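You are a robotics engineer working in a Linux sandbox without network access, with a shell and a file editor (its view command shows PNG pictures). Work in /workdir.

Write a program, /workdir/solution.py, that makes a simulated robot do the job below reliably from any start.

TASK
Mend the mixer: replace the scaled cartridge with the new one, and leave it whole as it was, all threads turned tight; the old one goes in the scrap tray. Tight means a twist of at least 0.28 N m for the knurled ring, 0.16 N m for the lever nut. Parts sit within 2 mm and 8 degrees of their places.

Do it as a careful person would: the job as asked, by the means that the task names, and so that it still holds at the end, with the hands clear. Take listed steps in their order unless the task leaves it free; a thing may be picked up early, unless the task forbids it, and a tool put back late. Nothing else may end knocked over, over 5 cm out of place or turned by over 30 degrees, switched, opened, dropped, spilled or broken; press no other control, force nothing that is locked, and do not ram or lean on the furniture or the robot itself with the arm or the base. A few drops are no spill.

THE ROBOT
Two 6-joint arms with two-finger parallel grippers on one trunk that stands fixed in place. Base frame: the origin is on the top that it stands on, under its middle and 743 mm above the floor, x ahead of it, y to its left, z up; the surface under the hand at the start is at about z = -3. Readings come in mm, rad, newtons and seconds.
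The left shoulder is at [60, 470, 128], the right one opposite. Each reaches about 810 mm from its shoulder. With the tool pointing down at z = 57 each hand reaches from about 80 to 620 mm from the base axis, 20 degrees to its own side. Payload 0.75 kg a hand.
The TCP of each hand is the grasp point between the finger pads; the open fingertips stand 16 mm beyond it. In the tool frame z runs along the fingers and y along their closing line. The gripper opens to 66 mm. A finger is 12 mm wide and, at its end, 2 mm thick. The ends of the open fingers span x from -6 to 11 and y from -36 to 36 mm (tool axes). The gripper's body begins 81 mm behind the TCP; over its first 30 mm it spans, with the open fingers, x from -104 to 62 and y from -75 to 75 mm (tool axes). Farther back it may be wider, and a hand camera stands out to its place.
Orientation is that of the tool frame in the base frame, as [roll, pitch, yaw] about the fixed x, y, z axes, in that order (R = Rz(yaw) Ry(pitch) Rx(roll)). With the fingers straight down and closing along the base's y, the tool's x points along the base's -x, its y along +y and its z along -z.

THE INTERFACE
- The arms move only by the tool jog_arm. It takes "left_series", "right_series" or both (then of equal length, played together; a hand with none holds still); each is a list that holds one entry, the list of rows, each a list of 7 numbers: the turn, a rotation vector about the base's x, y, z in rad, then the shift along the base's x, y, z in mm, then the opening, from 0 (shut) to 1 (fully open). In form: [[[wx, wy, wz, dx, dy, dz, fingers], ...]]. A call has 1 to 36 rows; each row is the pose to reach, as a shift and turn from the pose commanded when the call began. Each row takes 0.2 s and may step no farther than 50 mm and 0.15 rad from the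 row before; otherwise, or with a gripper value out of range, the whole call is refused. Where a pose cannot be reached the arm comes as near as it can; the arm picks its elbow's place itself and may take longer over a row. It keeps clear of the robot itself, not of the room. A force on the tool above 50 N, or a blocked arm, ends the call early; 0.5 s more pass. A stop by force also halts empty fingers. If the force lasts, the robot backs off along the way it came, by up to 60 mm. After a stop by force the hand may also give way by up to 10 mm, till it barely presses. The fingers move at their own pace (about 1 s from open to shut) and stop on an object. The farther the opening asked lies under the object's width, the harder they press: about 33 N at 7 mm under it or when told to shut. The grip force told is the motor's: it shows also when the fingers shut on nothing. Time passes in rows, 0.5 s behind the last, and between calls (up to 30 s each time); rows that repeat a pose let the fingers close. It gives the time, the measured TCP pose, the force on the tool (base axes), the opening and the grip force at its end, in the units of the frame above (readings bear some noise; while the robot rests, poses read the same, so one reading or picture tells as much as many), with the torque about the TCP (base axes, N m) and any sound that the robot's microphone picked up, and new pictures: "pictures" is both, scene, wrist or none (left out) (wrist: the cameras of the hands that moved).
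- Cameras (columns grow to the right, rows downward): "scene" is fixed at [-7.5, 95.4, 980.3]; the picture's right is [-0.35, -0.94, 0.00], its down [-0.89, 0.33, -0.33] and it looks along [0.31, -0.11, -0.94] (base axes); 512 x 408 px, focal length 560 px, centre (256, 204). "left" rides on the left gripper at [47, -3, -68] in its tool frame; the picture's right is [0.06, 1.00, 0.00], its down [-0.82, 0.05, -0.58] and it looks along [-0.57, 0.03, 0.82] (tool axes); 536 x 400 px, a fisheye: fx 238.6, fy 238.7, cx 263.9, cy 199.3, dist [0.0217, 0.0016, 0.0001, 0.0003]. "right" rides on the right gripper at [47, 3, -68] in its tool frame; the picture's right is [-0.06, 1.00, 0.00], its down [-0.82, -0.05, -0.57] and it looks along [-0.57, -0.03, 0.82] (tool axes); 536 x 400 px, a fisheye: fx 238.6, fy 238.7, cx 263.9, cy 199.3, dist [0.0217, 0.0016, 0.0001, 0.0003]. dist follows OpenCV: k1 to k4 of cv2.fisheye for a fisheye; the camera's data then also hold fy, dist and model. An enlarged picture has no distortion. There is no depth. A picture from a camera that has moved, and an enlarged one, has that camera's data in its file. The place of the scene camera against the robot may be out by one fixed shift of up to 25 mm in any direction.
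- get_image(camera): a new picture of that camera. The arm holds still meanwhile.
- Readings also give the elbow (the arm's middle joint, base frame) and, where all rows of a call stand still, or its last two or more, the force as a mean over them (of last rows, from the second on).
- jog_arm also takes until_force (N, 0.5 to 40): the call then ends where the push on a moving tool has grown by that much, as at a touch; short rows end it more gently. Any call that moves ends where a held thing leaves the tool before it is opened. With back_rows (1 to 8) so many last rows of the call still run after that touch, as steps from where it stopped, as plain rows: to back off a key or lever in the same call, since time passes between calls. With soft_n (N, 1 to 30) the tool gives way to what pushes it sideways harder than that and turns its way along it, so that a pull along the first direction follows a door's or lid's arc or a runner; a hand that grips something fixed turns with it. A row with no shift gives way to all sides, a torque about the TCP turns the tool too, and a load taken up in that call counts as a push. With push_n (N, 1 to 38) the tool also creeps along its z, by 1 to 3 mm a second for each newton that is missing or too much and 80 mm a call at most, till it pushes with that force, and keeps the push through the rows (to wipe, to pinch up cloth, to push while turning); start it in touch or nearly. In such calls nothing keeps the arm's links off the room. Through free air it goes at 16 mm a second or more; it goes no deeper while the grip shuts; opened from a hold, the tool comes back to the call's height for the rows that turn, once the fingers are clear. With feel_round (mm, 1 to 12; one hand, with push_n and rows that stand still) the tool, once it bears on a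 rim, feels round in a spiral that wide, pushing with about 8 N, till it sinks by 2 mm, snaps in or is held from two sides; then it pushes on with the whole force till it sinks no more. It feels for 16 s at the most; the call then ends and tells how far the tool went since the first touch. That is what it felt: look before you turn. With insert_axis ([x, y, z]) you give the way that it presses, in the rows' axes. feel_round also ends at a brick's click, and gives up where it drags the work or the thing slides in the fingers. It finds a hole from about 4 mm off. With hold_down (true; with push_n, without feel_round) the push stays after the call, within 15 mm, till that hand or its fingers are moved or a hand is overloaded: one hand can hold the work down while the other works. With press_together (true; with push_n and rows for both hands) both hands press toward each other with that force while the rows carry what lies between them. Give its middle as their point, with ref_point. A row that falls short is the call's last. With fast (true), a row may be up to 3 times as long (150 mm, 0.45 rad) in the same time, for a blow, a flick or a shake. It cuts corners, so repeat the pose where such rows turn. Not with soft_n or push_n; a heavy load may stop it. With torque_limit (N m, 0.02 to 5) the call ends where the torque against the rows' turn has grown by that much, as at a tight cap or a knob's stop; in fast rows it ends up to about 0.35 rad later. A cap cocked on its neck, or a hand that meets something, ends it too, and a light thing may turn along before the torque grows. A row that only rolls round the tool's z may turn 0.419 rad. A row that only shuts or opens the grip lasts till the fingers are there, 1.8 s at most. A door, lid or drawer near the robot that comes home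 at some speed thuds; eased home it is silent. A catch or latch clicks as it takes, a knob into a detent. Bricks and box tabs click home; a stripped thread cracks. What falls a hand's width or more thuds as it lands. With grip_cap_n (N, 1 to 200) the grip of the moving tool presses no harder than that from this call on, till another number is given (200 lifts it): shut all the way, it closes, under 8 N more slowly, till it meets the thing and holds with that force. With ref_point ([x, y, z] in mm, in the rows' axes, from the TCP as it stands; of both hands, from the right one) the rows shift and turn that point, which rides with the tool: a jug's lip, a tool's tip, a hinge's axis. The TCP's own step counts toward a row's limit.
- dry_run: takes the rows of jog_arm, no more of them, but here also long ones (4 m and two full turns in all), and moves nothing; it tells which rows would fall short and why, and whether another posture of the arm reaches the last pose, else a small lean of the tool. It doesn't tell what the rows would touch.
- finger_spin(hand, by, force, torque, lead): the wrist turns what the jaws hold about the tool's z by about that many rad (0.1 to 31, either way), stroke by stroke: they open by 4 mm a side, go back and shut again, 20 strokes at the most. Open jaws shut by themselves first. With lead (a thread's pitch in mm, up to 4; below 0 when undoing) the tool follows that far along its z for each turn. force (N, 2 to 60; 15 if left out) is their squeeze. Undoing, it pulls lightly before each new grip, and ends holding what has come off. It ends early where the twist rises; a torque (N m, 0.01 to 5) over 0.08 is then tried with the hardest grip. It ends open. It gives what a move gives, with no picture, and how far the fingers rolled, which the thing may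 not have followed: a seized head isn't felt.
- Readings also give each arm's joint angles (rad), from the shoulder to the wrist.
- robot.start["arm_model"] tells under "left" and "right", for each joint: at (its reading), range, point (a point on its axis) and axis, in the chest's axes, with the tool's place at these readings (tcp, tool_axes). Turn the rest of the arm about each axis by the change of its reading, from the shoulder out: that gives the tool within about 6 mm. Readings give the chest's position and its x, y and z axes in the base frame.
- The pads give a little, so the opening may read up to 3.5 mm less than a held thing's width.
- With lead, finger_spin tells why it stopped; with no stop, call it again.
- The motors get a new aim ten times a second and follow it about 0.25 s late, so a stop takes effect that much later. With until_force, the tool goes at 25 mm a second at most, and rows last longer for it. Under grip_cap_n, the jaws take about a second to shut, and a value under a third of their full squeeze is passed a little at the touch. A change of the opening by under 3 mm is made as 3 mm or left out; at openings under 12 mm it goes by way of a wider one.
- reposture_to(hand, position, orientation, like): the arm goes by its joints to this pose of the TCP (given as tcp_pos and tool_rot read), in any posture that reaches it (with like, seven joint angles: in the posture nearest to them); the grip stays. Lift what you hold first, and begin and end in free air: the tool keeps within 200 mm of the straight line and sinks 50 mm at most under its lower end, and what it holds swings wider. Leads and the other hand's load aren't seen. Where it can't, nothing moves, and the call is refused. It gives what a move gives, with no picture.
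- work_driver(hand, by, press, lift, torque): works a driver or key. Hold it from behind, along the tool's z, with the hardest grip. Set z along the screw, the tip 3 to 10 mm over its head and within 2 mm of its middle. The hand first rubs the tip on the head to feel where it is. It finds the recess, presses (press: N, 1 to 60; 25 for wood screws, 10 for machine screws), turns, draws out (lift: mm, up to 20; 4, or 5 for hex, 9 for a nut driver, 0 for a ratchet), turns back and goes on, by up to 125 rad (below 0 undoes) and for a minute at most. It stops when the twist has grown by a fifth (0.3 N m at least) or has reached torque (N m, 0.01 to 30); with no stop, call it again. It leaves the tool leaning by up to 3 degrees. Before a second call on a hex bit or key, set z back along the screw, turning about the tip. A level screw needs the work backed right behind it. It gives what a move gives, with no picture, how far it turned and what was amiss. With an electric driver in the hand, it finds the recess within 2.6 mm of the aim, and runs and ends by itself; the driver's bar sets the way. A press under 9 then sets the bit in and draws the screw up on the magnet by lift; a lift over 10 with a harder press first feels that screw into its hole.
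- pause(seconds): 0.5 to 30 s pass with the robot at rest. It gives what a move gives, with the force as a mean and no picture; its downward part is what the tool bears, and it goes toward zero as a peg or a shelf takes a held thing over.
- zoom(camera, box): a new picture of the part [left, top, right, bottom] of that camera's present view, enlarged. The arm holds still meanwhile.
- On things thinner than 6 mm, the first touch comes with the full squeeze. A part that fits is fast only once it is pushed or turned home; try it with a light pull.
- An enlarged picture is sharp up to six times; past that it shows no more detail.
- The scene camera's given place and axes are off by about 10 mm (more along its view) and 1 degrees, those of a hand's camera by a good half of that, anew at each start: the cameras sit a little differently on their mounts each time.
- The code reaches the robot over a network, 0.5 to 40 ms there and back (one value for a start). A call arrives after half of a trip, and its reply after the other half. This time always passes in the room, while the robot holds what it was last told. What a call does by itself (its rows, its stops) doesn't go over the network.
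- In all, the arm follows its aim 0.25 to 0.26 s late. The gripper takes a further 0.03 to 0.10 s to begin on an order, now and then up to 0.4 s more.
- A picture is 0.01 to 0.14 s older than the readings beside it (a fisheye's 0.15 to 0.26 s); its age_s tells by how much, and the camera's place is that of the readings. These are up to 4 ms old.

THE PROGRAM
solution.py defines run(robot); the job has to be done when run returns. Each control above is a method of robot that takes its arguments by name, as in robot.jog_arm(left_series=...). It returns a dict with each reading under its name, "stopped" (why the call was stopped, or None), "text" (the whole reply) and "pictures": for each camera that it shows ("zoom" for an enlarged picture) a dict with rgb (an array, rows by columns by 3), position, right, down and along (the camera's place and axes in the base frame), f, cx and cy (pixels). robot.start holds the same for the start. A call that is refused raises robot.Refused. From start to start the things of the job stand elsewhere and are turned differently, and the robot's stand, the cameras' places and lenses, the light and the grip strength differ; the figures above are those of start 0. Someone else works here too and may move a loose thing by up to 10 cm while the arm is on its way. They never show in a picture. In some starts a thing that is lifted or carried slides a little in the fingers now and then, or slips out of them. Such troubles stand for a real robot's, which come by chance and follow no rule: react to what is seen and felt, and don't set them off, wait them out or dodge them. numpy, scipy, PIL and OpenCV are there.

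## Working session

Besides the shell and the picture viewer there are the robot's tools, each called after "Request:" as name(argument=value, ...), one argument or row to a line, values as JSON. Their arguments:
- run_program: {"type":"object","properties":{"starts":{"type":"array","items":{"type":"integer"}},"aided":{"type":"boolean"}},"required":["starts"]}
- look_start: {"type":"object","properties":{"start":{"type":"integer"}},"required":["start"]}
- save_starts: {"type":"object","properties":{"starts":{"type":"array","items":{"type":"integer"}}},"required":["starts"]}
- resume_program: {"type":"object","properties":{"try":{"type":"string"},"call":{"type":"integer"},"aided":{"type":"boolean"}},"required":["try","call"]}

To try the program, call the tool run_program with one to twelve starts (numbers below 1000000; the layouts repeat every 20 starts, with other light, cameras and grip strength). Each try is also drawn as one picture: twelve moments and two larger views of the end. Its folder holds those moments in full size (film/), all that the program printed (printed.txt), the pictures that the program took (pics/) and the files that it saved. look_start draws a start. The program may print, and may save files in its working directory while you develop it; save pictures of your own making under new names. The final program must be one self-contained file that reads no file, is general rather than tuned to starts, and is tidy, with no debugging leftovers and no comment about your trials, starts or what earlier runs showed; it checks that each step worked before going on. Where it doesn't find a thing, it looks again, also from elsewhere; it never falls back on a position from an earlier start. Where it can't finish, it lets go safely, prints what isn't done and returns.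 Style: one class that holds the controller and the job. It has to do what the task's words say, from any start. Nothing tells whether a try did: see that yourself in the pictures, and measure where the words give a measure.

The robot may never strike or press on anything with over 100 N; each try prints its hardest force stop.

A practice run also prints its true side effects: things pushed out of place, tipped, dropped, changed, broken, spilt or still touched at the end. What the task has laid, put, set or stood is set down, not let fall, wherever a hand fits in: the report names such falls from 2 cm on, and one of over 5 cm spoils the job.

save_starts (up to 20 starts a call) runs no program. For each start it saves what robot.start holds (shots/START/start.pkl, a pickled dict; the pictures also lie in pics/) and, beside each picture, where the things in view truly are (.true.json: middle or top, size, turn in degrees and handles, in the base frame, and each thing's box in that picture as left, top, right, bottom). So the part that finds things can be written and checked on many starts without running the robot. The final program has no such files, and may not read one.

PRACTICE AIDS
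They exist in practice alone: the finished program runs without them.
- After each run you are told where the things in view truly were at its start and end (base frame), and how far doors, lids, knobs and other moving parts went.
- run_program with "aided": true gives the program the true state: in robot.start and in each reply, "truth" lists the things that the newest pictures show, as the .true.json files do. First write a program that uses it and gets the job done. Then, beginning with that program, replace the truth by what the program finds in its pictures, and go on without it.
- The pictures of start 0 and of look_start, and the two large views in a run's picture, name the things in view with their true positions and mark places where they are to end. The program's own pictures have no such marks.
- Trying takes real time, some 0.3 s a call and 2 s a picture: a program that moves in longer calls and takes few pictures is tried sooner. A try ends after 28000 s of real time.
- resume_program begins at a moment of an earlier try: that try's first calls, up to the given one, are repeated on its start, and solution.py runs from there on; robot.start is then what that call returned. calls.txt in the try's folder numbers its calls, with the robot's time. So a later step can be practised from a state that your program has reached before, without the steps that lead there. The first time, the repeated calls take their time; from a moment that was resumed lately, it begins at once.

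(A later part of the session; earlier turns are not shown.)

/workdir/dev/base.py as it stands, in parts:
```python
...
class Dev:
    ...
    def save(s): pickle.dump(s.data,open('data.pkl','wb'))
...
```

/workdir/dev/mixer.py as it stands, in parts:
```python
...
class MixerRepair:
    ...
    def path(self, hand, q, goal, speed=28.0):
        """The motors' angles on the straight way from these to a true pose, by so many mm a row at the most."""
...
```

```bash
cd /workdir && sed -n 1340,1760p solution.py
```

```text
        roll = -wrap(bearing(held[:3, 0]), np.pi) if name == "lever" else np.pi / 4

        def facing(hand, at, back=0):
            yaw = bearing(-self.shoulder(hand) * Y)
            return pointing_down(at, yaw, -np.pi / 2) @ upright(Z * (PAD - TIP - back), roll + 0.3 * yaw)
        self.fingers(taker, OPENING)
        for hand in (giver, taker):
            self.travel(hand, facing(hand, MEETING, 110))
        for hand, back in ((giver, 0), (taker, 45)):
            self.move(hand, facing(hand, MEETING, back))
            self.settle(hand, facing(hand, MEETING, back), 3, 3)
        m = self.tool(giver) @ held
        pic = self.close_up(taker, apply(m, hull(PARTS[name])), 40)
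        pic.update(pose=inverse(m) @ pic["pose"], tool=inverse(m) @ pic["tool"])
        m = m @ next((seen for seen in candidates(pic, name, [pose()], 0 * Z, 15) if level_distance(seen[:3, 3], 0) < 10), pose())
        pads = apply(m, Z * (PARTS[name]["grip"] + PAD))
        for back in (30, 0):
            self.move(taker, facing(taker, pads, back), 8)
            self.settle(taker, facing(taker, pads, back), 1.2, 1.2)
        if not self.grip(taker, name, m):
            giver, taker = taker, giver
        self.held.pop(giver, None)
        self.fingers(giver, OPENING)
        for hand in (giver, taker):
            self.move(hand, self.tool(hand) @ pose(at=-110 * Z), 16)
        self.go_home(giver)
        return taker

    def spots(self, hand, purpose):
        """Points at which a part may be set down, the best first."""
        cells = TABLE[::3, ::3].reshape(-1, 3)
        reach = self.reach(hand, cells)
        if purpose == "tray":
            fit = (abs(apply(inverse(self.tray), cells)[:, :2]) < TRAY[:2] - 32).all(1) & (reach < FAR)
            cost = level_distance(cells, self.tray[:3, 3]) + 2 * np.maximum(reach - 480, 0)
        else:
            space = cv2.distanceTransform(self.bare.astype(np.uint8), cv2.DIST_L2, 5)[::3, ::3].ravel() * CELL
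            if purpose == "between":
                cost = reach = np.maximum(*(self.reach(h, cells) for h in HANDS))
            else:
                cost = level_distance(cells, self.mixer[:3, 3]) + np.maximum(abs(reach - 340) - 70, 0)
            fit = (space > 28) & (reach > 210) & (reach < FAR)
        return [self.ground(hand, at) for at in cells[fit][np.argsort(cost[fit])]]

    def plan_spot(self, hand, purposes):
        """The first of these purposes (tray, between the arms, aside) that has a spot for the held part, the spot and a heading."""
        (name, held), obstacles = self.held[hand], self.obstacles()
        for purpose in purposes:
            spots = self.spots(hand, purpose)
            for margin in (28, 18, 9) if purpose == "aside" else (18, 9):
                for at in spots:
                    if level_distance(obstacles, at).min() > PARTS[name]["solids"][0][0] + margin + 15 * (purpose == "aside"):
                        for yaw in self.outward(hand, at) + np.array([0, 0.5, -0.5, 1, -1, 1.5, -1.5, 2, -2]):
                            if self.has_room(hand, name, placing_pose(name, held, at, yaw), obstacles, margin):
                                return purpose, at, yaw
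        raise Unfinished(f"there is no free spot for the {name}")

    def spot_is_as_known(self, hand, purpose, at):
        """Look whether the tray is still there, or the table still bare; what has changed is noted."""
        pic = self.wide(hand)
        if purpose == "tray":
            known, seen = self.tray, spot_tray([pic])
            self.tray = known if seen is None else seen
            return level_distance(self.tray[:3, 3], known[:3, 3]) < 9 and abs(wrap(heading(self.tray) - heading(known), np.pi)) < 0.15
        colours = top_view(pic, TABLE)
        taken = (level_distance(TABLE, at) < 32) & ~np.isnan(colours[..., 0]) & ~is_bare(colours)
        if taken.sum() > 12:
            self.bare &= ~taken
            self.map_clutter()
        return taken.sum() <= 12

    def set_down(self, hand, *purposes):
        """Stand the held part at a free spot, for the first of these purposes that has one; gives that purpose."""
        name = self.held[hand][0]
        for _ in range(5):
            purpose, at, yaw = self.plan_spot(hand, purposes)
            m = placing_pose(*self.held[hand], at, yaw)
            self.travel(hand, raised(m, 140 if purpose == "tray" else 100))
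            if not self.spot_is_as_known(hand, purpose, at):
                continue
            self.move(hand, raised(m, 30), 16)
            self.look_at_held(hand)
            m = placing_pose(*self.held[hand], at, yaw)
            self.move(hand, raised(m, 9), 8)
            self.check_held(hand)
            short = self.press(hand, raised(m, -12), force=3)
            self.release(hand)
            self.move(hand, approach(name, self.tool(hand)), 10, load=0)
            if not leans(m):
                self.floor[hand] += 0.5 * np.clip(short - 12, -3, 3)
                if purpose != "tray" and self.look_for(hand, name, self.places[name], 15)[0] < SURE:
                    self.search(hand, name)
            return purpose
        raise Unfinished(f"no spot stays free for the {name}")

    def fetch(self, name):
        """Get a part from the table into the left hand; the right hand brings it nearer if need be."""
        for _ in range(8):
            at = self.places[name][:3, 3]
            if self.reach("left", at) < FAR + 10:
                self.go_home("right")
                if self.pick("left", name):
                    return
            else:
                self.go_home("left")
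                if self.pick("right", name):
                    self.set_down("right", "between")
        raise Unfinished(f"the {name} could not be picked up")

    # ------------------------------------------------------------ work on the mixer

    def on_axis(self, height, yaw=None):
        """The left tool's pose with its fingertips on the mixer's axis, at this height above the table."""
        return pointing_down(self.mixer[:3, 3] + Z * (height + TIP), heading(self.mixer) if yaw is None else yaw)

    def tip_height(self):
        return self.tool("left")[2, 3] - TIP - self.mixer[2, 3]

    def feel_foot(self, name, force=3.0):
        """The height of the foot of the mixer's topmost part, felt by resting the fingertips on it."""
        gap, ledge = PARTS[name]["ledge"]
        top = PARTS[name]["seat"] + ledge
        if level_distance(self.tool("left")[:3, 3], self.mixer[:3, 3]) > 6:
            self.travel("left", self.on_axis(180))
        start = max(self.places[name][2, 3] - self.mixer[2, 3] + ledge, top) + 8
        self.move("left", self.on_axis(max(self.tip_height(), start + 6), heading(self.tool("left"))), 10, load=0)
        self.move("left", self.on_axis(self.tip_height()))
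        self.fingers("left", gap)
        self.descend("left", self.on_axis(start), 1.0)
        self.press("left", self.on_axis(top - 8), force)
        foot = self.tip_height() - ledge
        self.relax("left")
        self.rise("left", 8)
        return foot

    def grip_on_mixer(self, name, foot, yaw=None):
        """Grip the mixer's topmost part, whose foot is at this height."""
        goal = self.on_axis(max(foot + PARTS[name]["grip"], 111), yaw)
        self.fingers("left", PARTS[name]["width"] + SPARE_GAP)
        self.roll("left", self.unwound("left", goal) - self.unwound("left", self.tool("left")))
        self.descend("left", goal, 0.7)
        if not self.grip("left", name, raised(self.mixer, foot)):
            raise Dropped(f"the {name} could not be gripped on the mixer")

    def unscrew(self, name, foot):
        """Undo a threaded part stroke by stroke, till a light pull lifts it."""
        lead = PARTS[name]["thread"][0] * STROKE / (2 * np.pi)
        start = self.outward("left", self.mixer[:3, 3]) - STROKE / 2
        for stroke in range(12):
            self.grip_on_mixer(name, min(foot + stroke * lead, PARTS[name]["seat"] + 4), start)
            gripped = self.tip_height()
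            self.rise("left", 1.5)
            self.roll("left", STROKE, lead)
            self.rise("left", 6)
            if self.tip_height() > gripped + 4.5 and self.gap("left") > PARTS[name]["width"] - 3:
                return
            self.release("left")
        raise Unfinished(f"the {name} does not come off its thread")

    def draw_out(self, name, foot):
        """Pull a cartridge out of its bore, twisting it where it sticks."""
        self.grip_on_mixer(name, foot)
        pull, twist, offset = 0.0, 0.0, self.tip_height() - foot
        for k in range(80):
            before = self.tip_height()
            if before - offset > 110:
                return
            self.move("left", self.on_axis(before + 3, heading(self.mixer) + twist), load=-pull)
            self.check_held("left")
            progress = self.tip_height() - before
            if pull >= 18 and progress < 1.5:
                twist = (-1) ** k * (0.3 if before - offset > CARTRIDGE["seat"] + 4 else 0.08)
            pull = np.clip(pull + 1.5 * (3 - progress), 0, 18)
        raise Unfinished(f"the {name} is stuck")

    def take_off(self, name, foot):
        """Take the mixer's topmost part off, and hold it above the mixer."""
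        if "thread" in PARTS[name]:
            self.unscrew(name, foot)
        elif PARTS[name] is CARTRIDGE:
            self.draw_out(name, foot)
        else:
            self.grip_on_mixer(name, foot, heading(self.mixer) + np.pi * (name == "lever"))
        clear = PARTS[name]["entry"][0] + PARTS[name]["grip"] - 3
        self.move("left", self.on_axis(clear, heading(self.tool("left"))), 8, load=0)
        self.check_held("left")

    def lower_onto(self, name):
        """Lower the held part onto the mixer, feeling round if it catches; gives its foot's height if it went in."""
        shape, middle = PARTS[name], self.outward("left", self.mixer[:3, 3])
        clear, mouth, caught = shape["entry"]
        deepest = shape["seat"] + (1 if name == NEW else -6)

        def tool_for(foot, shift=(0, 0), twist=0.0):
            held = self.held["left"][1]
            yaw = middle + heading(pose(DOWN) @ held)
            yaw += STROKE / 2 if "thread" in shape else wrap(heading(self.mixer) - yaw, 2 * np.pi if name == "lever" else np.pi)
            return upright(self.mixer[:3, 3] + [*shift, foot], yaw + twist) @ inverse(held)
        self.travel("left", tool_for(clear))
        if not self.look_at_held("left"):
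            return None
        held = self.held["left"][1]
        if abs(difference(tool_for(clear), self.tool("left"))[5]) > 0.1:
            self.move("left", tool_for(clear))
        for k in range(9):
            shift = (turn(Z * 2.4 * k) @ X * 0.9 * np.sqrt(k))[:2]
            twist = 0.05 * (0, 1, -1)[k % 3] * (name == "lever")
            if k == 0:
                self.descend("left", tool_for(mouth + 6), 0.5)
            else:
                self.rise("left", 4)
                self.settle("left", tool_for((self.tool("left") @ held)[2, 3] - self.mixer[2, 3], shift, twist), 0.5, 1.5)
            self.check_held("left")
            goal = tool_for(deepest, shift, twist)
            foot = deepest + self.press("left", goal, 6)
            if name == NEW and deepest + 4 < foot < mouth - 1:
                foot = deepest + self.press("left", goal, 16)
            if foot < caught:
                return foot
        self.rise("left", clear - foot)

    def twist(self):
        return self.now["left_torque"][2]

    def screw_on(self, name, foot):
        """Turn the held part down its thread, stroke by stroke, and tighten it; tells whether it got tight."""
        pitch, turns, needed, aim, step = PARTS[name]["thread"]
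        start, turned, running = self.outward("left", self.mixer[:3, 3]) + STROKE / 2, 0.0, []
        if abs(self.held["left"][1][0, 3]) > 1.5 or foot > PARTS[name]["seat"] + 6.5:
            self.release("left")
            self.grip_on_mixer(name, self.feel_foot(name), start)
        for _ in range(12):
            self.move("left", self.on_axis(self.tip_height() - 1.5, start), load=3)
            left = STROKE
            while left > 0:
                angle = min(0.4 if turned < 2 * np.pi * turns else step, left + 0.01)
                self.roll("left", -angle, -angle * pitch / (2 * np.pi))
                left, turned = left - angle, turned + angle
                running.append(self.twist())
                drag = min(np.median(running), 0.12)
                if self.twist() > drag + 0.14:
                    reached = self.tighten(drag + aim) - drag
                    if reached > 0.14:
                        self.release("left")
                        return reached > needed + 0.03
            self.release("left")
            self.grip_on_mixer(name, PARTS[name]["seat"] + max(4 - turned * pitch / (2 * np.pi), 1), start)
        self.release("left")
        return False

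    def tighten(self, twist):
        """Turn on in small steps till this twist is felt twice running or the pads slip; gives the twist reached."""
        felt = [self.twist()]
        for _ in range(16):
            self.roll("left", -0.03 if felt[-1] < twist else -0.005)
            felt.append(self.twist())
            if min(felt[-2:]) > twist or max(felt[-2:]) < 0.1 or level_distance(self.tool("left")[:3, 3], self.mixer[:3, 3]) > 3.5:
                break
        return max(np.minimum(felt[1:], felt[:-1]))

    def push_home(self):
        """Press the new cartridge down, and turn it to and fro if it rides on its key; gives its foot's height."""
        foot = self.feel_foot(NEW, 30)
        for wiggle in (0.1, 0.25, 0.5):
            if foot < self.tops[OLD] + 0.9:
                break
            self.grip_on_mixer(NEW, foot + 2)
            self.press("left", self.on_axis(self.tip_height() - foot + self.tops[OLD] + 0.7), 18, wiggle)
            self.release("left")
            foot = self.feel_foot(NEW, 30)
        return foot

    def recover(self, name):
        """Find a part that has slipped out of a hand; gives its foot's height if it sits on the mixer, else None."""
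        at = self.places[name][:3, 3]
        hand = min(HANDS, key=lambda h: level_distance(self.tool(h)[:3, 3], at))
        self.fingers(hand, PARTS[name]["width"] + SPARE_GAP)
        if hand == "left" and level_distance(at, self.mixer[:3, 3]) < 12:
            self.rise(hand, max(172 - self.tip_height(), 0))
            foot = self.feel_foot(name)
            if foot > PARTS[name]["seat"] - 4.5:
                return foot
        self.search(hand, name)

    # ------------------------------------------------------------ the steps of the job

    def remove(self, name):
        """Take a part off the mixer and put it aside; the old cartridge stays in the hand."""
        foot = self.tops[name] = self.feel_foot(name)
        for _ in range(6):
            try:
                self.take_off(name, foot)
                if name != OLD:
                    self.set_down("left", "aside")
                return
            except Dropped:
                if (foot := self.recover(name)) is None:
                    return
        raise Unfinished(f"the fingers keep slipping off the {name}")

    def scrap(self):
        """Take the old cartridge to the tray, by way of the table and the right hand if it is out of reach."""
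        hand = "left"
        for _ in range(8):
            if hand not in self.held and self.reach(hand, self.places[OLD][:3, 3]) > FAR + 10:
                self.go_home(hand)
                hand = HANDS[hand == "left"]
            try:
                if hand in self.held or self.pick(hand, OLD):
                    in_tray = self.set_down(hand, "tray", "between") == "tray" and tray_is_filled(self.wide(hand), self.tray)
                    self.go_home(hand)
                    if in_tray:
                        return
                    hand = HANDS[hand == "left"]
            except Dropped:
                if (foot := self.recover(OLD)) is not None:
                    self.take_off(OLD, foot)
                elif (abs(apply(inverse(self.tray), centre(OLD, self.places[OLD]))[:2]) < TRAY[:2]).all():
                    return
        raise Unfinished("the old cartridge could not be brought to the tray")

    def fit(self, name):
        """Put a part on the mixer, and feel that it sits as low as it should."""
        foot, highest = None, self.tops[OLD if name == NEW else name] + (0.7 if name == "dome" else 1.2)
        for attempt in range(8):
            try:
                if foot is not None:
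                    self.take_off(name, foot)
                else:
                    self.fetch(name)
                foot, tight = None, True
                if (entered := self.lower_onto(name)) is None:
                    self.set_down("left", "aside")
                    continue
                if "thread" in PARTS[name]:
                    tight = self.screw_on(name, entered)
                else:
                    self.release("left")
                if name == NEW:
                    foot = self.push_home()
                else:
                    foot = self.feel_foot(name, min(30 + 5 * attempt, 40) if name == "dome" else 3)
                if foot < highest - 6:
                    raise Dropped(f"the {name} is not on the mixer")
                if tight and foot < highest:
                    self.places[name] = self.seat(name)
                    return
            except Dropped:
                foot = self.recover(name)
        raise Unfinished(f"the {name} could not be fitted")

    def lever_skew(self):
        """By how many degrees the lever is seen to be out of line with the spout."""
        self.fingers("left", OPENING)
        self.travel("left", self.on_axis(215))
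        pic = self.close_up("left", apply(self.seat("lever"), hull(PARTS["lever"])), 16)
        lever = refine_part(pic, PARTS["lever"], best_turn(pic, PARTS["lever"], self.seat("lever")), on_table)[0]
        return np.degrees(abs(wrap(heading(lever) - heading(self.mixer))))

    def straighten(self):
        """If the nut has taken the lever along, pinch its handle back into line and try the nut's twist again."""
        needed, aim = PARTS["nut"]["thread"][2:4]
        astride = self.mixer @ pointing_down(HANDLE + Z * TIP)
        for allowed in (2, 3, 7):
            if self.lever_skew() < allowed:
                return
            self.travel("left", raised(astride, 35))
            self.descend("left", astride)
            self.fingers("left", HANDLE_WIDTH)
            self.fingers("left", HANDLE_WIDTH + SPARE_GAP)
            self.travel("left", self.on_axis(180))
            self.grip_on_mixer("nut", PARTS["nut"]["seat"])
            self.roll("left", -0.06)
            reached = self.tighten(aim)
            self.release("left")
            if reached < needed + 0.05:
                raise Unfinished("the nut does not stay tight")
        raise Unfinished("the lever sits askew")

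    def steps(self):
        return ([("look over the table", self.survey)]
                + [(f"take off the {name}", partial(self.remove, name)) for name in ("nut", "lever", "dome", "ring", OLD)]
                + [("put the old cartridge in the tray", self.scrap)]
                + [(f"fit the {name}", partial(self.fit, name)) for name in (NEW, "ring", "dome", "lever", "nut")]
                + [("leave the lever in line with the spout", self.straighten)])

    def withdraw(self, hand):
        """Leave what the hand holds on the mixer or on the table, and take the hand out of the way."""
        if hand in self.held:
            at = self.tool(hand)[:3, 3]
            if level_distance(at, self.mixer[:3, 3]) < 8 and self.tip_height() < 160:
                self.release(hand)
            else:
                self.set_down(hand, "aside")
        self.go_home(hand)

    def run(self):
        steps = self.steps()
        try:
            while steps:
                steps[0][1]()
                steps.pop(0)
            print("The mixer is whole again, with the new cartridge; the old one is in the scrap tray.")
        except (Unfinished, self.robot.Refused) as trouble:
            print(f"Stopped: {trouble}. Not done: {'; '.join(what for what, _ in steps)}.")
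        for hand in sorted(HANDS, key=lambda hand: hand in self.held):
            try:
                self.withdraw(hand)
            except (Unfinished, self.robot.Refused) as trouble:
                print(f"The {hand} hand is not clear: {trouble}.")


def run(robot):
    MixerRepair(robot).run()
```

```bash
cd /workdir && cat dev/driver.py; cat dev/summ.py; cat build.sh
```

```text
import sys; sys.path.insert(0,'/workdir/dev')
from drive import *
def run(robot): drive(robot)
import sys,glob,re
for d in sorted(glob.glob(f'/workdir/runs/{sys.argv[1]}*')):
    L=open(d+'/log.txt').read()
    feet=' '.join(f'{a[:3]}{float(b):.1f}' for a,b in re.findall(r'feel_foot (\w+).*-> ([\d.]+)',L))
    tw=re.findall(r'tighten [\d.]+ -> ([-\d.]+)',L)
    ev=re.findall(r'> (search \w+ \w+|recover \w+|hand_over \w+)\b[^>]*?\n',L)
    heard=re.findall(r'heard: ([\w ,]+)',L);st=re.findall(r'stopped: (?!None)(.{30})',L)
    sc=[float(s) for s in re.findall(r'look_for .* 15 -> \(([\d.]+)',L)]
    print(d[-8:],feet,'| tw',*tw,'|',ev,heard,st,'low',sorted(sc)[:3],'held F',L.count('look_at_held left -> False')+L.count('look_at_held right -> False'),'settle',len(re.findall('settle took \d+ False',L)),'TB' if 'Traceback' in L else '')
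#!/bin/bash
cd /workdir; cat src/[a-z]_*.py > dev/mixer.py
```

```bash
cd /workdir && for d in runs/055_*; do echo "== $d end $(tail -1 $d/calls.txt | cut -d' ' -f2) wide: $(grep get_image $d/calls.txt | tail -n +14 | awk '{printf "%s(%d) ", $1, $2}')"; done; ls runs/055_start639/pics | head -200 | tr '\n' ' '; cat dev/drive.py
```

```text
== runs/055_start636 end 1285.7 wide: 172(261) 217(335) 258(393) 321(491) 388(582) 421(641) 436(659) 
== runs/055_start637 end 1377.8 wide: 195(291) 244(359) 286(426) 363(542) 419(614) 457(680) 473(701) 
== runs/055_start638 end 1360.9 wide: 187(283) 233(351) 274(408) 356(528) 417(606) 449(665) 464(683) 484(722) 
== runs/055_start639 end 1443.1 wide: 186(273) 229(342) 269(401) 340(510) 398(587) 435(654) 450(673) 474(724) 569(856) 
== runs/055_start640 end 1514.4 wide: 180(270) 219(326) 261(390) 371(555) 430(631) 470(700) 485(719) 505(756) 817(1165) 
== runs/055_start641 end 1332.0 wide: 161(249) 202(310) 244(376) 309(484) 369(567) 404(629) 420(650) 
== runs/055_start642 end 1398.0 wide: 174(258) 217(327) 258(391) 333(505) 390(579) 435(654) 451(673) 476(721) 554(830) 
== runs/055_start643 end 1321.7 wide: 184(276) 230(350) 269(408) 333(507) 390(582) 423(642) 440(663) 
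== runs/055_start644 end 1255.3 wide: 175(262) 216(323) 258(383) 336(497) 395(576) 431(638) 446(657) 
== runs/055_start645 end 1404.9 wide: 184(281) 233(347) 275(413) 385(577) 441(649) 477(714) 490(730) 513(769) 
== runs/055_start646 end 1400.2 wide: 187(279) 228(345) 273(415) 348(536) 402(608) 440(675) 455(694) 475(732) 
== runs/055_start647 end 1484.9 wide: 185(279) 228(347) 272(415) 350(539) 409(615) 451(686) 467(706) 486(742) 749(1085) 
000_left.json 000_left.png 000_right.json 000_right.png 000_scene.json 000_scene.png 004_zoom.json 004_zoom.png 008_zoom.json 008_zoom.png 012_zoom.json 012_zoom.png 016_zoom.json 016_zoom.png 021_left.json 021_left.png 024_zoom.json 024_zoom.png 028_zoom.json 028_zoom.png 032_zoom.json 032_zoom.png 036_zoom.json 036_zoom.png 039_zoom.json 039_zoom.png 044_zoom.json 044_zoom.png 048_zoom.json 048_zoom.png 051_zoom.json 051_zoom.png 055_zoom.json 055_zoom.png 059_left.json 059_left.png 061_zoom.json 061_zoom.png 064_zoom.json 064_zoom.png 068_zoom.json 068_zoom.png 072_left.json 072_left.png 076_left.json 076_left.png 079_left.json 079_left.png 083_left.json 083_left.png 086_left.json 086_left.png 092_zoom.json 092_zoom.png 095_zoom.json 095_zoom.png 099_zoom.json 099_zoom.png 102_zoom.json 102_zoom.png 106_zoom.json 106_zoom.png 1087_zoom.json 1087_zoom.png 109_right.json 109_right.png 1123_zoom.json 1123_zoom.png 113_right.json 113_right.png 116_right.json 116_right.png 120_right.json 120_right.png 123_right.json 123_right.png 127_right.json 127_right.png 218_left.json 218_left.png 222_zoom.json 222_zoom.png 236_zoom.json 236_zoom.png 266_left.json 266_left.png 269_zoom.json 269_zoom.png 281_zoom.json 281_zoom.png 308_left.json 308_left.png 312_zoom.json 312_zoom.png 324_zoom.json 324_zoom.png 384_left.json 384_left.png 387_zoom.json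 387_zoom.png 399_zoom.json 399_zoom.png 445_left.json 445_left.png 448_zoom.json 448_zoom.png 461_zoom.json 461_zoom.png 468_zoom.json 468_zoom.png 473_zoom.json 473_zoom.png 484_right.json 484_right.png 487_zoom.json 487_zoom.png 499_right.json 499_right.png 508_zoom.json 508_zoom.png 511_zoom.json 511_zoom.png 524_left.json 524_left.png 528_zoom.json 528_zoom.png 546_zoom.json 546_zoom.png 549_zoom.json 549_zoom.png 557_zoom.json 557_zoom.png 602_zoom.json 602_zoom.png 606_zoom.json 606_zoom.png 623_left.json 623_left.png 625_zoom.json 625_zoom.png 627_zoom.json 627_zoom.png 629_zoom.json 629_zoom.png 631_zoom.json 631_zoom.png 633_zoom.json 633_zoom.png 635_zoom.json 635_zoom.png 638_zoom.json 638_zoom.png 642_zoom.json 642_zoom.png 645_zoom.json 645_zoom.png 655_zoom.json 655_zoom.png 799_zoom.json 799_zoom.png 802_zoom.json 802_zoom.png 810_zoom.json 810_zoom.png 852_zoom.json 852_zoom.png 855_zoom.json 855_zoom.png 863_zoom.json 863_zoom.png 909_zoom.json 909_zoom.png 913_zoom.json 913_zoom.png 923_zoom.json 923_zoom.png """Runs the job's steps with logging, pictures and checkpoints."""
from harness import *
import harness
def brief(v):
    if isinstance(v,np.ndarray): return f"{v[:3,3].round(1)}@{np.degrees(heading(v)):.0f}/{np.degrees(np.arccos(np.clip(v[2,2],-1,1))):.0f}" if v.shape==(4,4) else str(v.round(1))
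    if isinstance(v,(tuple,list)): return '('+', '.join(brief(a) for a in v)+')'
    if isinstance(v,(float,np.floating)): return f'{v:.2f}'
    return str(v)
DEPTH=[0];PICS=[];TW=[]
def flush():
    if TW: log(' '*DEPTH[0]+'  rolls',' '.join(TW));TW.clear()
def traced(name,enter=False):
    f=getattr(MixerRepair,name)
    def g(self,*a,**k):
        flush()
        if enter: log(' '*DEPTH[0]+f'> {name}',*map(brief,a))
        DEPTH[0]+=1
        try: r=f(self,*a,**k)
        finally: DEPTH[0]-=1
        flush();h=a[0] if a and isinstance(a[0],str) and a[0] in HANDS else 'left';ex=''
        if name in('press','grip','release','tighten'): ex=rel(self,h)
        if name in('look_at_held','grip') and h in self.held: m=self.held[h][1];ex+=f' held {m[:3,3].round(1)} pitch {np.degrees(m[0,2]):.1f}'
        log(' '*DEPTH[0]+f'[{self.robot.n}] {name}',*map(brief,a),'->',brief(r),ex);return r
    return g
class Dev(MixerRepair):
    def with_pose(s,hand,pic):
        p=MixerRepair.with_pose(s,hand,pic);PICS.append(dict(n=s.robot.n,hand=hand,pic=p,mixer=s.mixer,truth=copy.deepcopy(s.robot.truth)));return p
    def roll(s,hand,angle,*a,**k):
        r=MixerRepair.roll(s,hand,angle,*a,**k)
        if hand in s.held: TW.append(('*' if abs(angle)>.3 else '')+f"{round(100*s.twist())}")
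        return r
    def move(s,hand,goal,speed=28.,load=None,**k):
        r=MixerRepair.move(s,hand,goal,speed,load)
        if s.mixer is not None: print(s.robot.n,hand,load if load is None else round(load),rel(s,hand),file=MOVES,flush=True)
        return r
MOVES=open('moves.txt','w')
for n in 'look_for press grip release look_at_held best_grasp plan_spot spot_is_as_known feel_foot tighten'.split(): setattr(Dev,n,traced(n))
for n in 'search pick hand_over set_down unscrew draw_out lower_onto screw_on push_home recover'.split(): setattr(Dev,n,traced(n,True))
_fh=mixer.find_held
def fh(pic,name,held):
    m,sc=_fh(pic,name,held);log(' '*DEPTH[0]+f' seen {m[:3,3].round(1)} pitch {np.degrees(m[0,2]):.1f} dyaw {np.degrees(difference(m,held)[5]):.1f} score {sc:.2f}');return m,sc
mixer.find_held=fh
_fr=mixer.find_resting
def fr(pic,name,around,span):
    r=_fr(pic,name,around,span);PICS[-1].update(name=name,around=around,span=span,found=r,used=pic)
    if not np.any(around): log(' '*DEPTH[0]+' in other hand',brief(r))
    return r
mixer.find_resting=fr
_rec=Dev.recover
def tell(job):
    job.robot.get_image(camera='scene')
    for n,t in job.robot.truth.items():
        if n not in('leaflet',): log('   TRUTH',tr(job,n))
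def rec(s,name):
    tell(s);checkpoint(s,f'drop{s.robot.n}');return _rec(s,name)
Dev.recover=rec
_st=MixerRepair.settle
def st(s,hand,*a,**k):
    n=s.robot.n;r=_st(s,hand,*a,**k)
    if s.robot.n-n>6: log(' '*DEPTH[0]+f'[{s.robot.n}] settle took',s.robot.n-n,r,rel(s,hand),'sag',(s.extra_sag[hand]*1000).round(1),'play',(s.extra_play[hand]*1000).round(1))
    return r
Dev.settle=st
def drive(robot,cp=None,last=99,cls=Dev):
    t0=time.time()
    job=restore(robot,cp,cls) if cp else cls(Spy(robot))
    try:
        for k,(what,step) in enumerate(job.steps()):
            if k<job.__dict__.get('done',0) or k>last: continue
            log('#',k,what);step();job.done=k+1;checkpoint(job,str(k))
            if k==0:
                log('mixer',brief(job.mixer),'new',brief(job.places[NEW]),'tray',brief(job.tray),'offs',*[np.degrees(job.offset[h]).round(1) for h in HANDS],job.drift['right'].round(1))
        job.withdraw('left');job.withdraw('right')
        print('done in',round(time.time()-t0))
    except Exception as e:
        log(traceback.format_exc());print('FAILED',what,repr(e));tell(job);checkpoint(job,'fail')
    finally:
        flush();pickle.dump(PICS,open('pics.pkl','wb'));pickle.dump(job.robot.hist,open('hist.pkl','wb'));log('real',round(time.time()-t0))
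    return job
def profile(job,name,foot,top=0.55,seq=((1,16),(-1,40),(1,16))):
    job.grip_on_mixer(name,foot,job.outward('left',job.mixer[:3,3]))
    for sign,n in seq:
        out=[]
        for k in range(n):
            MixerRepair.roll(job,'left',sign*0.04);out.append(f"{np.degrees(heading(job.tool('left'))):.0f}:{round(100*job.twist())}")
            if job.twist()>top: break
        print(name,sign,' '.join(out))
```

```bash
cd /workdir && cat > dev/around.py <<'EOF'
import sys,glob,os
from PIL import Image,ImageDraw
rows=[]
for s in (639,640,642,647):
    fs=sorted(glob.glob(f'runs/055_start{s}/pics/*.png'),key=lambda f:int(os.path.basename(f).split('_')[0]))
    k=max(i for i,f in enumerate(fs) if 'zoom' not in f and 'scene' not in f)
    rows.append((s,fs[k-4:k+2]))
W,H=300,230
im=Image.new('RGB',(W*6,H*4))
for r,(s,fs) in enumerate(rows):
    for c,f in enumerate(fs):
        p=Image.open(f).convert('RGB');p.thumbnail((W-4,H-4));im.paste(p,(c*W,r*H))
        ImageDraw.Draw(im).text((c*W+3,r*H+3),f'{s} {os.path.basename(f)}',fill='yellow')
im.save('dev/around055.png')
EOF
python3 dev/around.py; for a in "639 569" "640 817" "642 554" "647 749"; do set -- $a; echo == $1; sed -n "$(($2-22)),$(($2+1))p" runs/055_start$1/calls.txt | awk '{printf "%s:%s ", $2, $4}'; echo; done
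```

```text
== 639
829.4:jog_arm 830.4:pause 830.4:zoom 832.2:jog_arm 834.1:jog_arm 835.1:pause 835.2:zoom 836.9:jog_arm 838.1:jog_arm 839.2:jog_arm 840.3:jog_arm 841.4:jog_arm 842.6:jog_arm 843.9:jog_arm 845.2:jog_arm 846.3:jog_arm 849.0:jog_arm 850.6:jog_arm 851.7:jog_arm 854.2:jog_arm 855.5:jog_arm 856.6:pause 856.6:get_image 865.9:pause 
== 640
1126.2:jog_arm 1127.3:jog_arm 1128.5:jog_arm 1129.6:jog_arm 1130.8:jog_arm 1131.9:jog_arm 1133.0:jog_arm 1134.2:jog_arm 1135.3:jog_arm 1136.5:jog_arm 1137.8:jog_arm 1139.2:jog_arm 1140.5:jog_arm 1147.1:jog_arm 1149.6:jog_arm 1152.4:jog_arm 1153.4:pause 1153.5:zoom 1154.6:jog_arm 1158.4:jog_arm 1164.1:jog_arm 1165.2:pause 1165.2:get_image 1166.6:pause 
== 642
800.1:jog_arm 801.2:jog_arm 802.3:jog_arm 803.4:jog_arm 804.6:jog_arm 805.7:jog_arm 806.8:jog_arm 807.9:jog_arm 809.0:jog_arm 810.2:jog_arm 811.3:jog_arm 812.6:jog_arm 814.1:jog_arm 815.7:jog_arm 818.6:jog_arm 821.3:jog_arm 822.3:pause 822.3:zoom 823.6:jog_arm 827.4:jog_arm 829.7:jog_arm 830.7:pause 830.7:get_image 840.4:pause 
== 647
1043.4:jog_arm 1044.7:jog_arm 1046.3:jog_arm 1052.8:jog_arm 1056.0:jog_arm 1058.7:jog_arm 1059.7:pause 1059.8:zoom 1062.6:jog_arm 1063.6:pause 1063.6:zoom 1065.3:jog_arm 1066.5:jog_arm 1067.6:jog_arm 1068.7:jog_arm 1070.5:jog_arm 1072.2:jog_arm 1074.1:jog_arm 1075.3:jog_arm 1079.0:jog_arm 1084.8:jog_arm 1085.8:pause 1085.8:get_image 1087.4:pause 
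```

View /workdir/dev/around055.png

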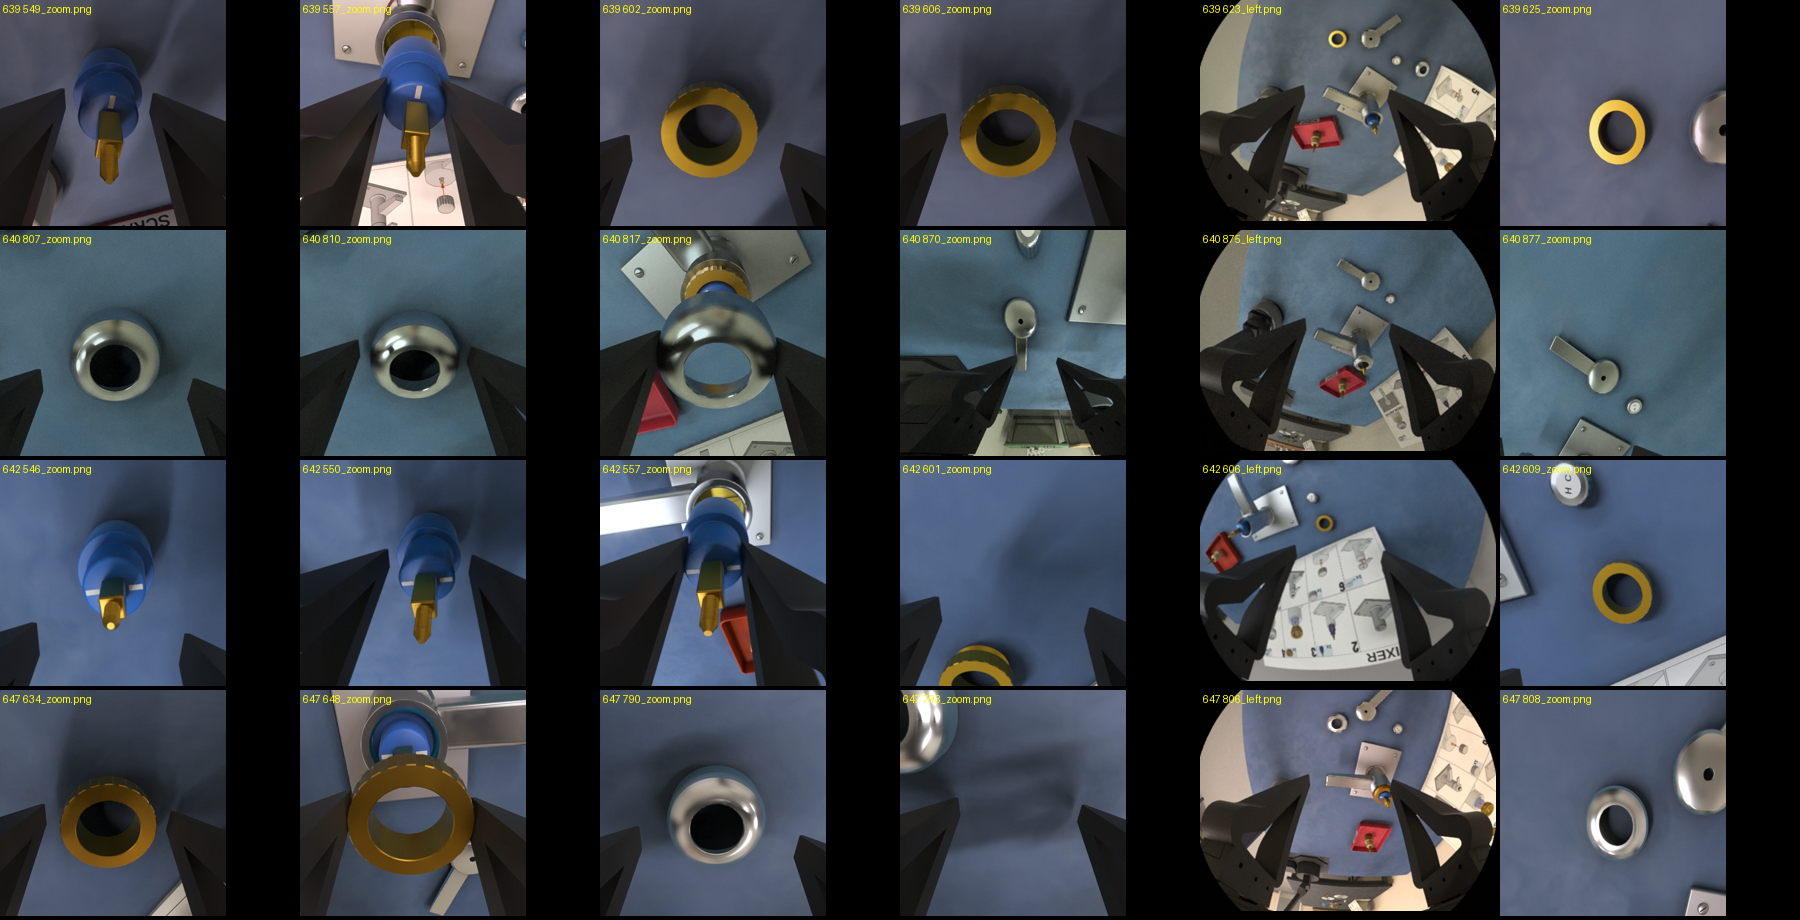

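```bash
cd /workdir && cmp solution.py runs/055_start639/solution.py && cp solution.py dev/final_055.py && cat > solution.py <<'EOF'
def run(robot):
    s = robot.start
    print(s["time_s"], s["left_tcp_pos"], s["left_finger_gap"], s["stopped"])
    print(s["text"][:300])
EOF
```

```text
(no output)
```

Request:
resume_program(
  try="055_start639",
  call=562,
)

```text
start 639: the program ran to its end; ended at 846 s after 0 calls; force stops 0; side effects: mixer ring is still touched; picture: runs/056_start639/film.png
truly, at the start (base frame, mm): new cartridge middle [161.0, 93.0, 39.0], turned -85.0 degrees; mixer lever middle [241.0, 110.0, 137.0], turned -102.0 degrees; dome cover middle [273.0, 103.0, 115.0], turned -102.0 degrees; lever nut middle [273.0, 103.0, 150.0], turned -102.0 degrees; scrap tray top [158.0, -83.0, 0.0], turned -150.0 degrees; leaflet middle [578.0, 94.0, 129.0], turned -82.0 degrees
truly, at the end (base frame, mm): new cartridge middle [272.0, 103.0, 109.0], turned -103.0 degrees; mixer lever middle [233.0, 289.0, 7.0], turned 152.0 degrees; knurled ring middle [131.0, 214.0, 15.0], turned 140.0 degrees; dome cover middle [385.0, 247.0, 6.0], turned -39.0 degrees; lever nut middle [302.0, 236.0, 3.0], turned 128.0 degrees; scaled cartridge middle [164.0, -87.0, 43.0], turned -9.0 degrees; scrap tray top [159.0, -83.0, 0.0], turned -150.0 degrees; scrap tray middle [159.0, -83.0, 11.0], turned -150.0 degrees
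846.3 [127.7, 213.7, 35.9] 39.4 None
time_s: 846.3
left_tcp_pos: [127.7, 213.7, 35.9]
left_tool_rot: [-3.115, -0.002, 1.857]
left_ft_force: [0.5, -0.3, 0.5]
left_mean force: [0.21, -0.48, -0.12]
left_torque: [0.15, 0.09, 0.01]
left_finger_gap: 39.4
left_grip_force: 32.7
left_joint angles: [1.293, -0.07, 0.0, 2.353, 0.035, 0.862, -0.016
```

Request:
resume_program(
  try="055_start639",
  call=563,
)

```text
start 639: the program ran to its end; ended at 849 s after 0 calls; force stops 0; side effects: none; picture: runs/057_start639/film.png
truly, at the start (base frame, mm): new cartridge middle [161.0, 93.0, 39.0], turned -85.0 degrees; mixer lever middle [241.0, 110.0, 137.0], turned -102.0 degrees; dome cover middle [273.0, 103.0, 115.0], turned -102.0 degrees; lever nut middle [273.0, 103.0, 150.0], turned -102.0 degrees; scrap tray top [158.0, -83.0, 0.0], turned -150.0 degrees; leaflet middle [578.0, 94.0, 129.0], turned -82.0 degrees
truly, at the end (base frame, mm): new cartridge middle [272.0, 103.0, 109.0], turned -103.0 degrees; mixer lever middle [233.0, 289.0, 7.0], turned 152.0 degrees; knurled ring middle [144.0, 234.0, 5.0], turned 140.0 degrees; dome cover middle [385.0, 247.0, 6.0], turned -39.0 degrees; lever nut middle [302.0, 236.0, 3.0], turned 128.0 degrees; scaled cartridge middle [164.0, -87.0, 43.0], turned -9.0 degrees; scrap tray top [159.0, -83.0, 0.0], turned -150.0 degrees; scrap tray middle [159.0, -83.0, 11.0], turned -150.0 degrees
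849.0 [126.4, 214.9, 143.0] 0.0 stopped in row 9 (left hand): the held thing left the tool; the commanded pose is now the measured one
time_s: 849.0
left_tcp_pos: [126.4, 214.9, 143.0]
left_tool_rot: [-3.11, -0.005, 1.857]
left_ft_force: [1.0, -1.9, 0.8]
left_torque: [0.13, 0.06, 0.01]
left_finger_gap: 0.0
left_grip_force: 25.8
left_joint angles: [1.292, -0.265, 0.0, 2.143, 0.033, 1.269, -0.003]
left_elbow: [54.1, 490.0, 433.0]
rig
```

```bash
cd /workdir && cp dev/final_055.py solution.py && cmp solution.py dev/mixer.py && cmp solution.py runs/055_start639/solution.py && echo restored
```

```text
restored
```

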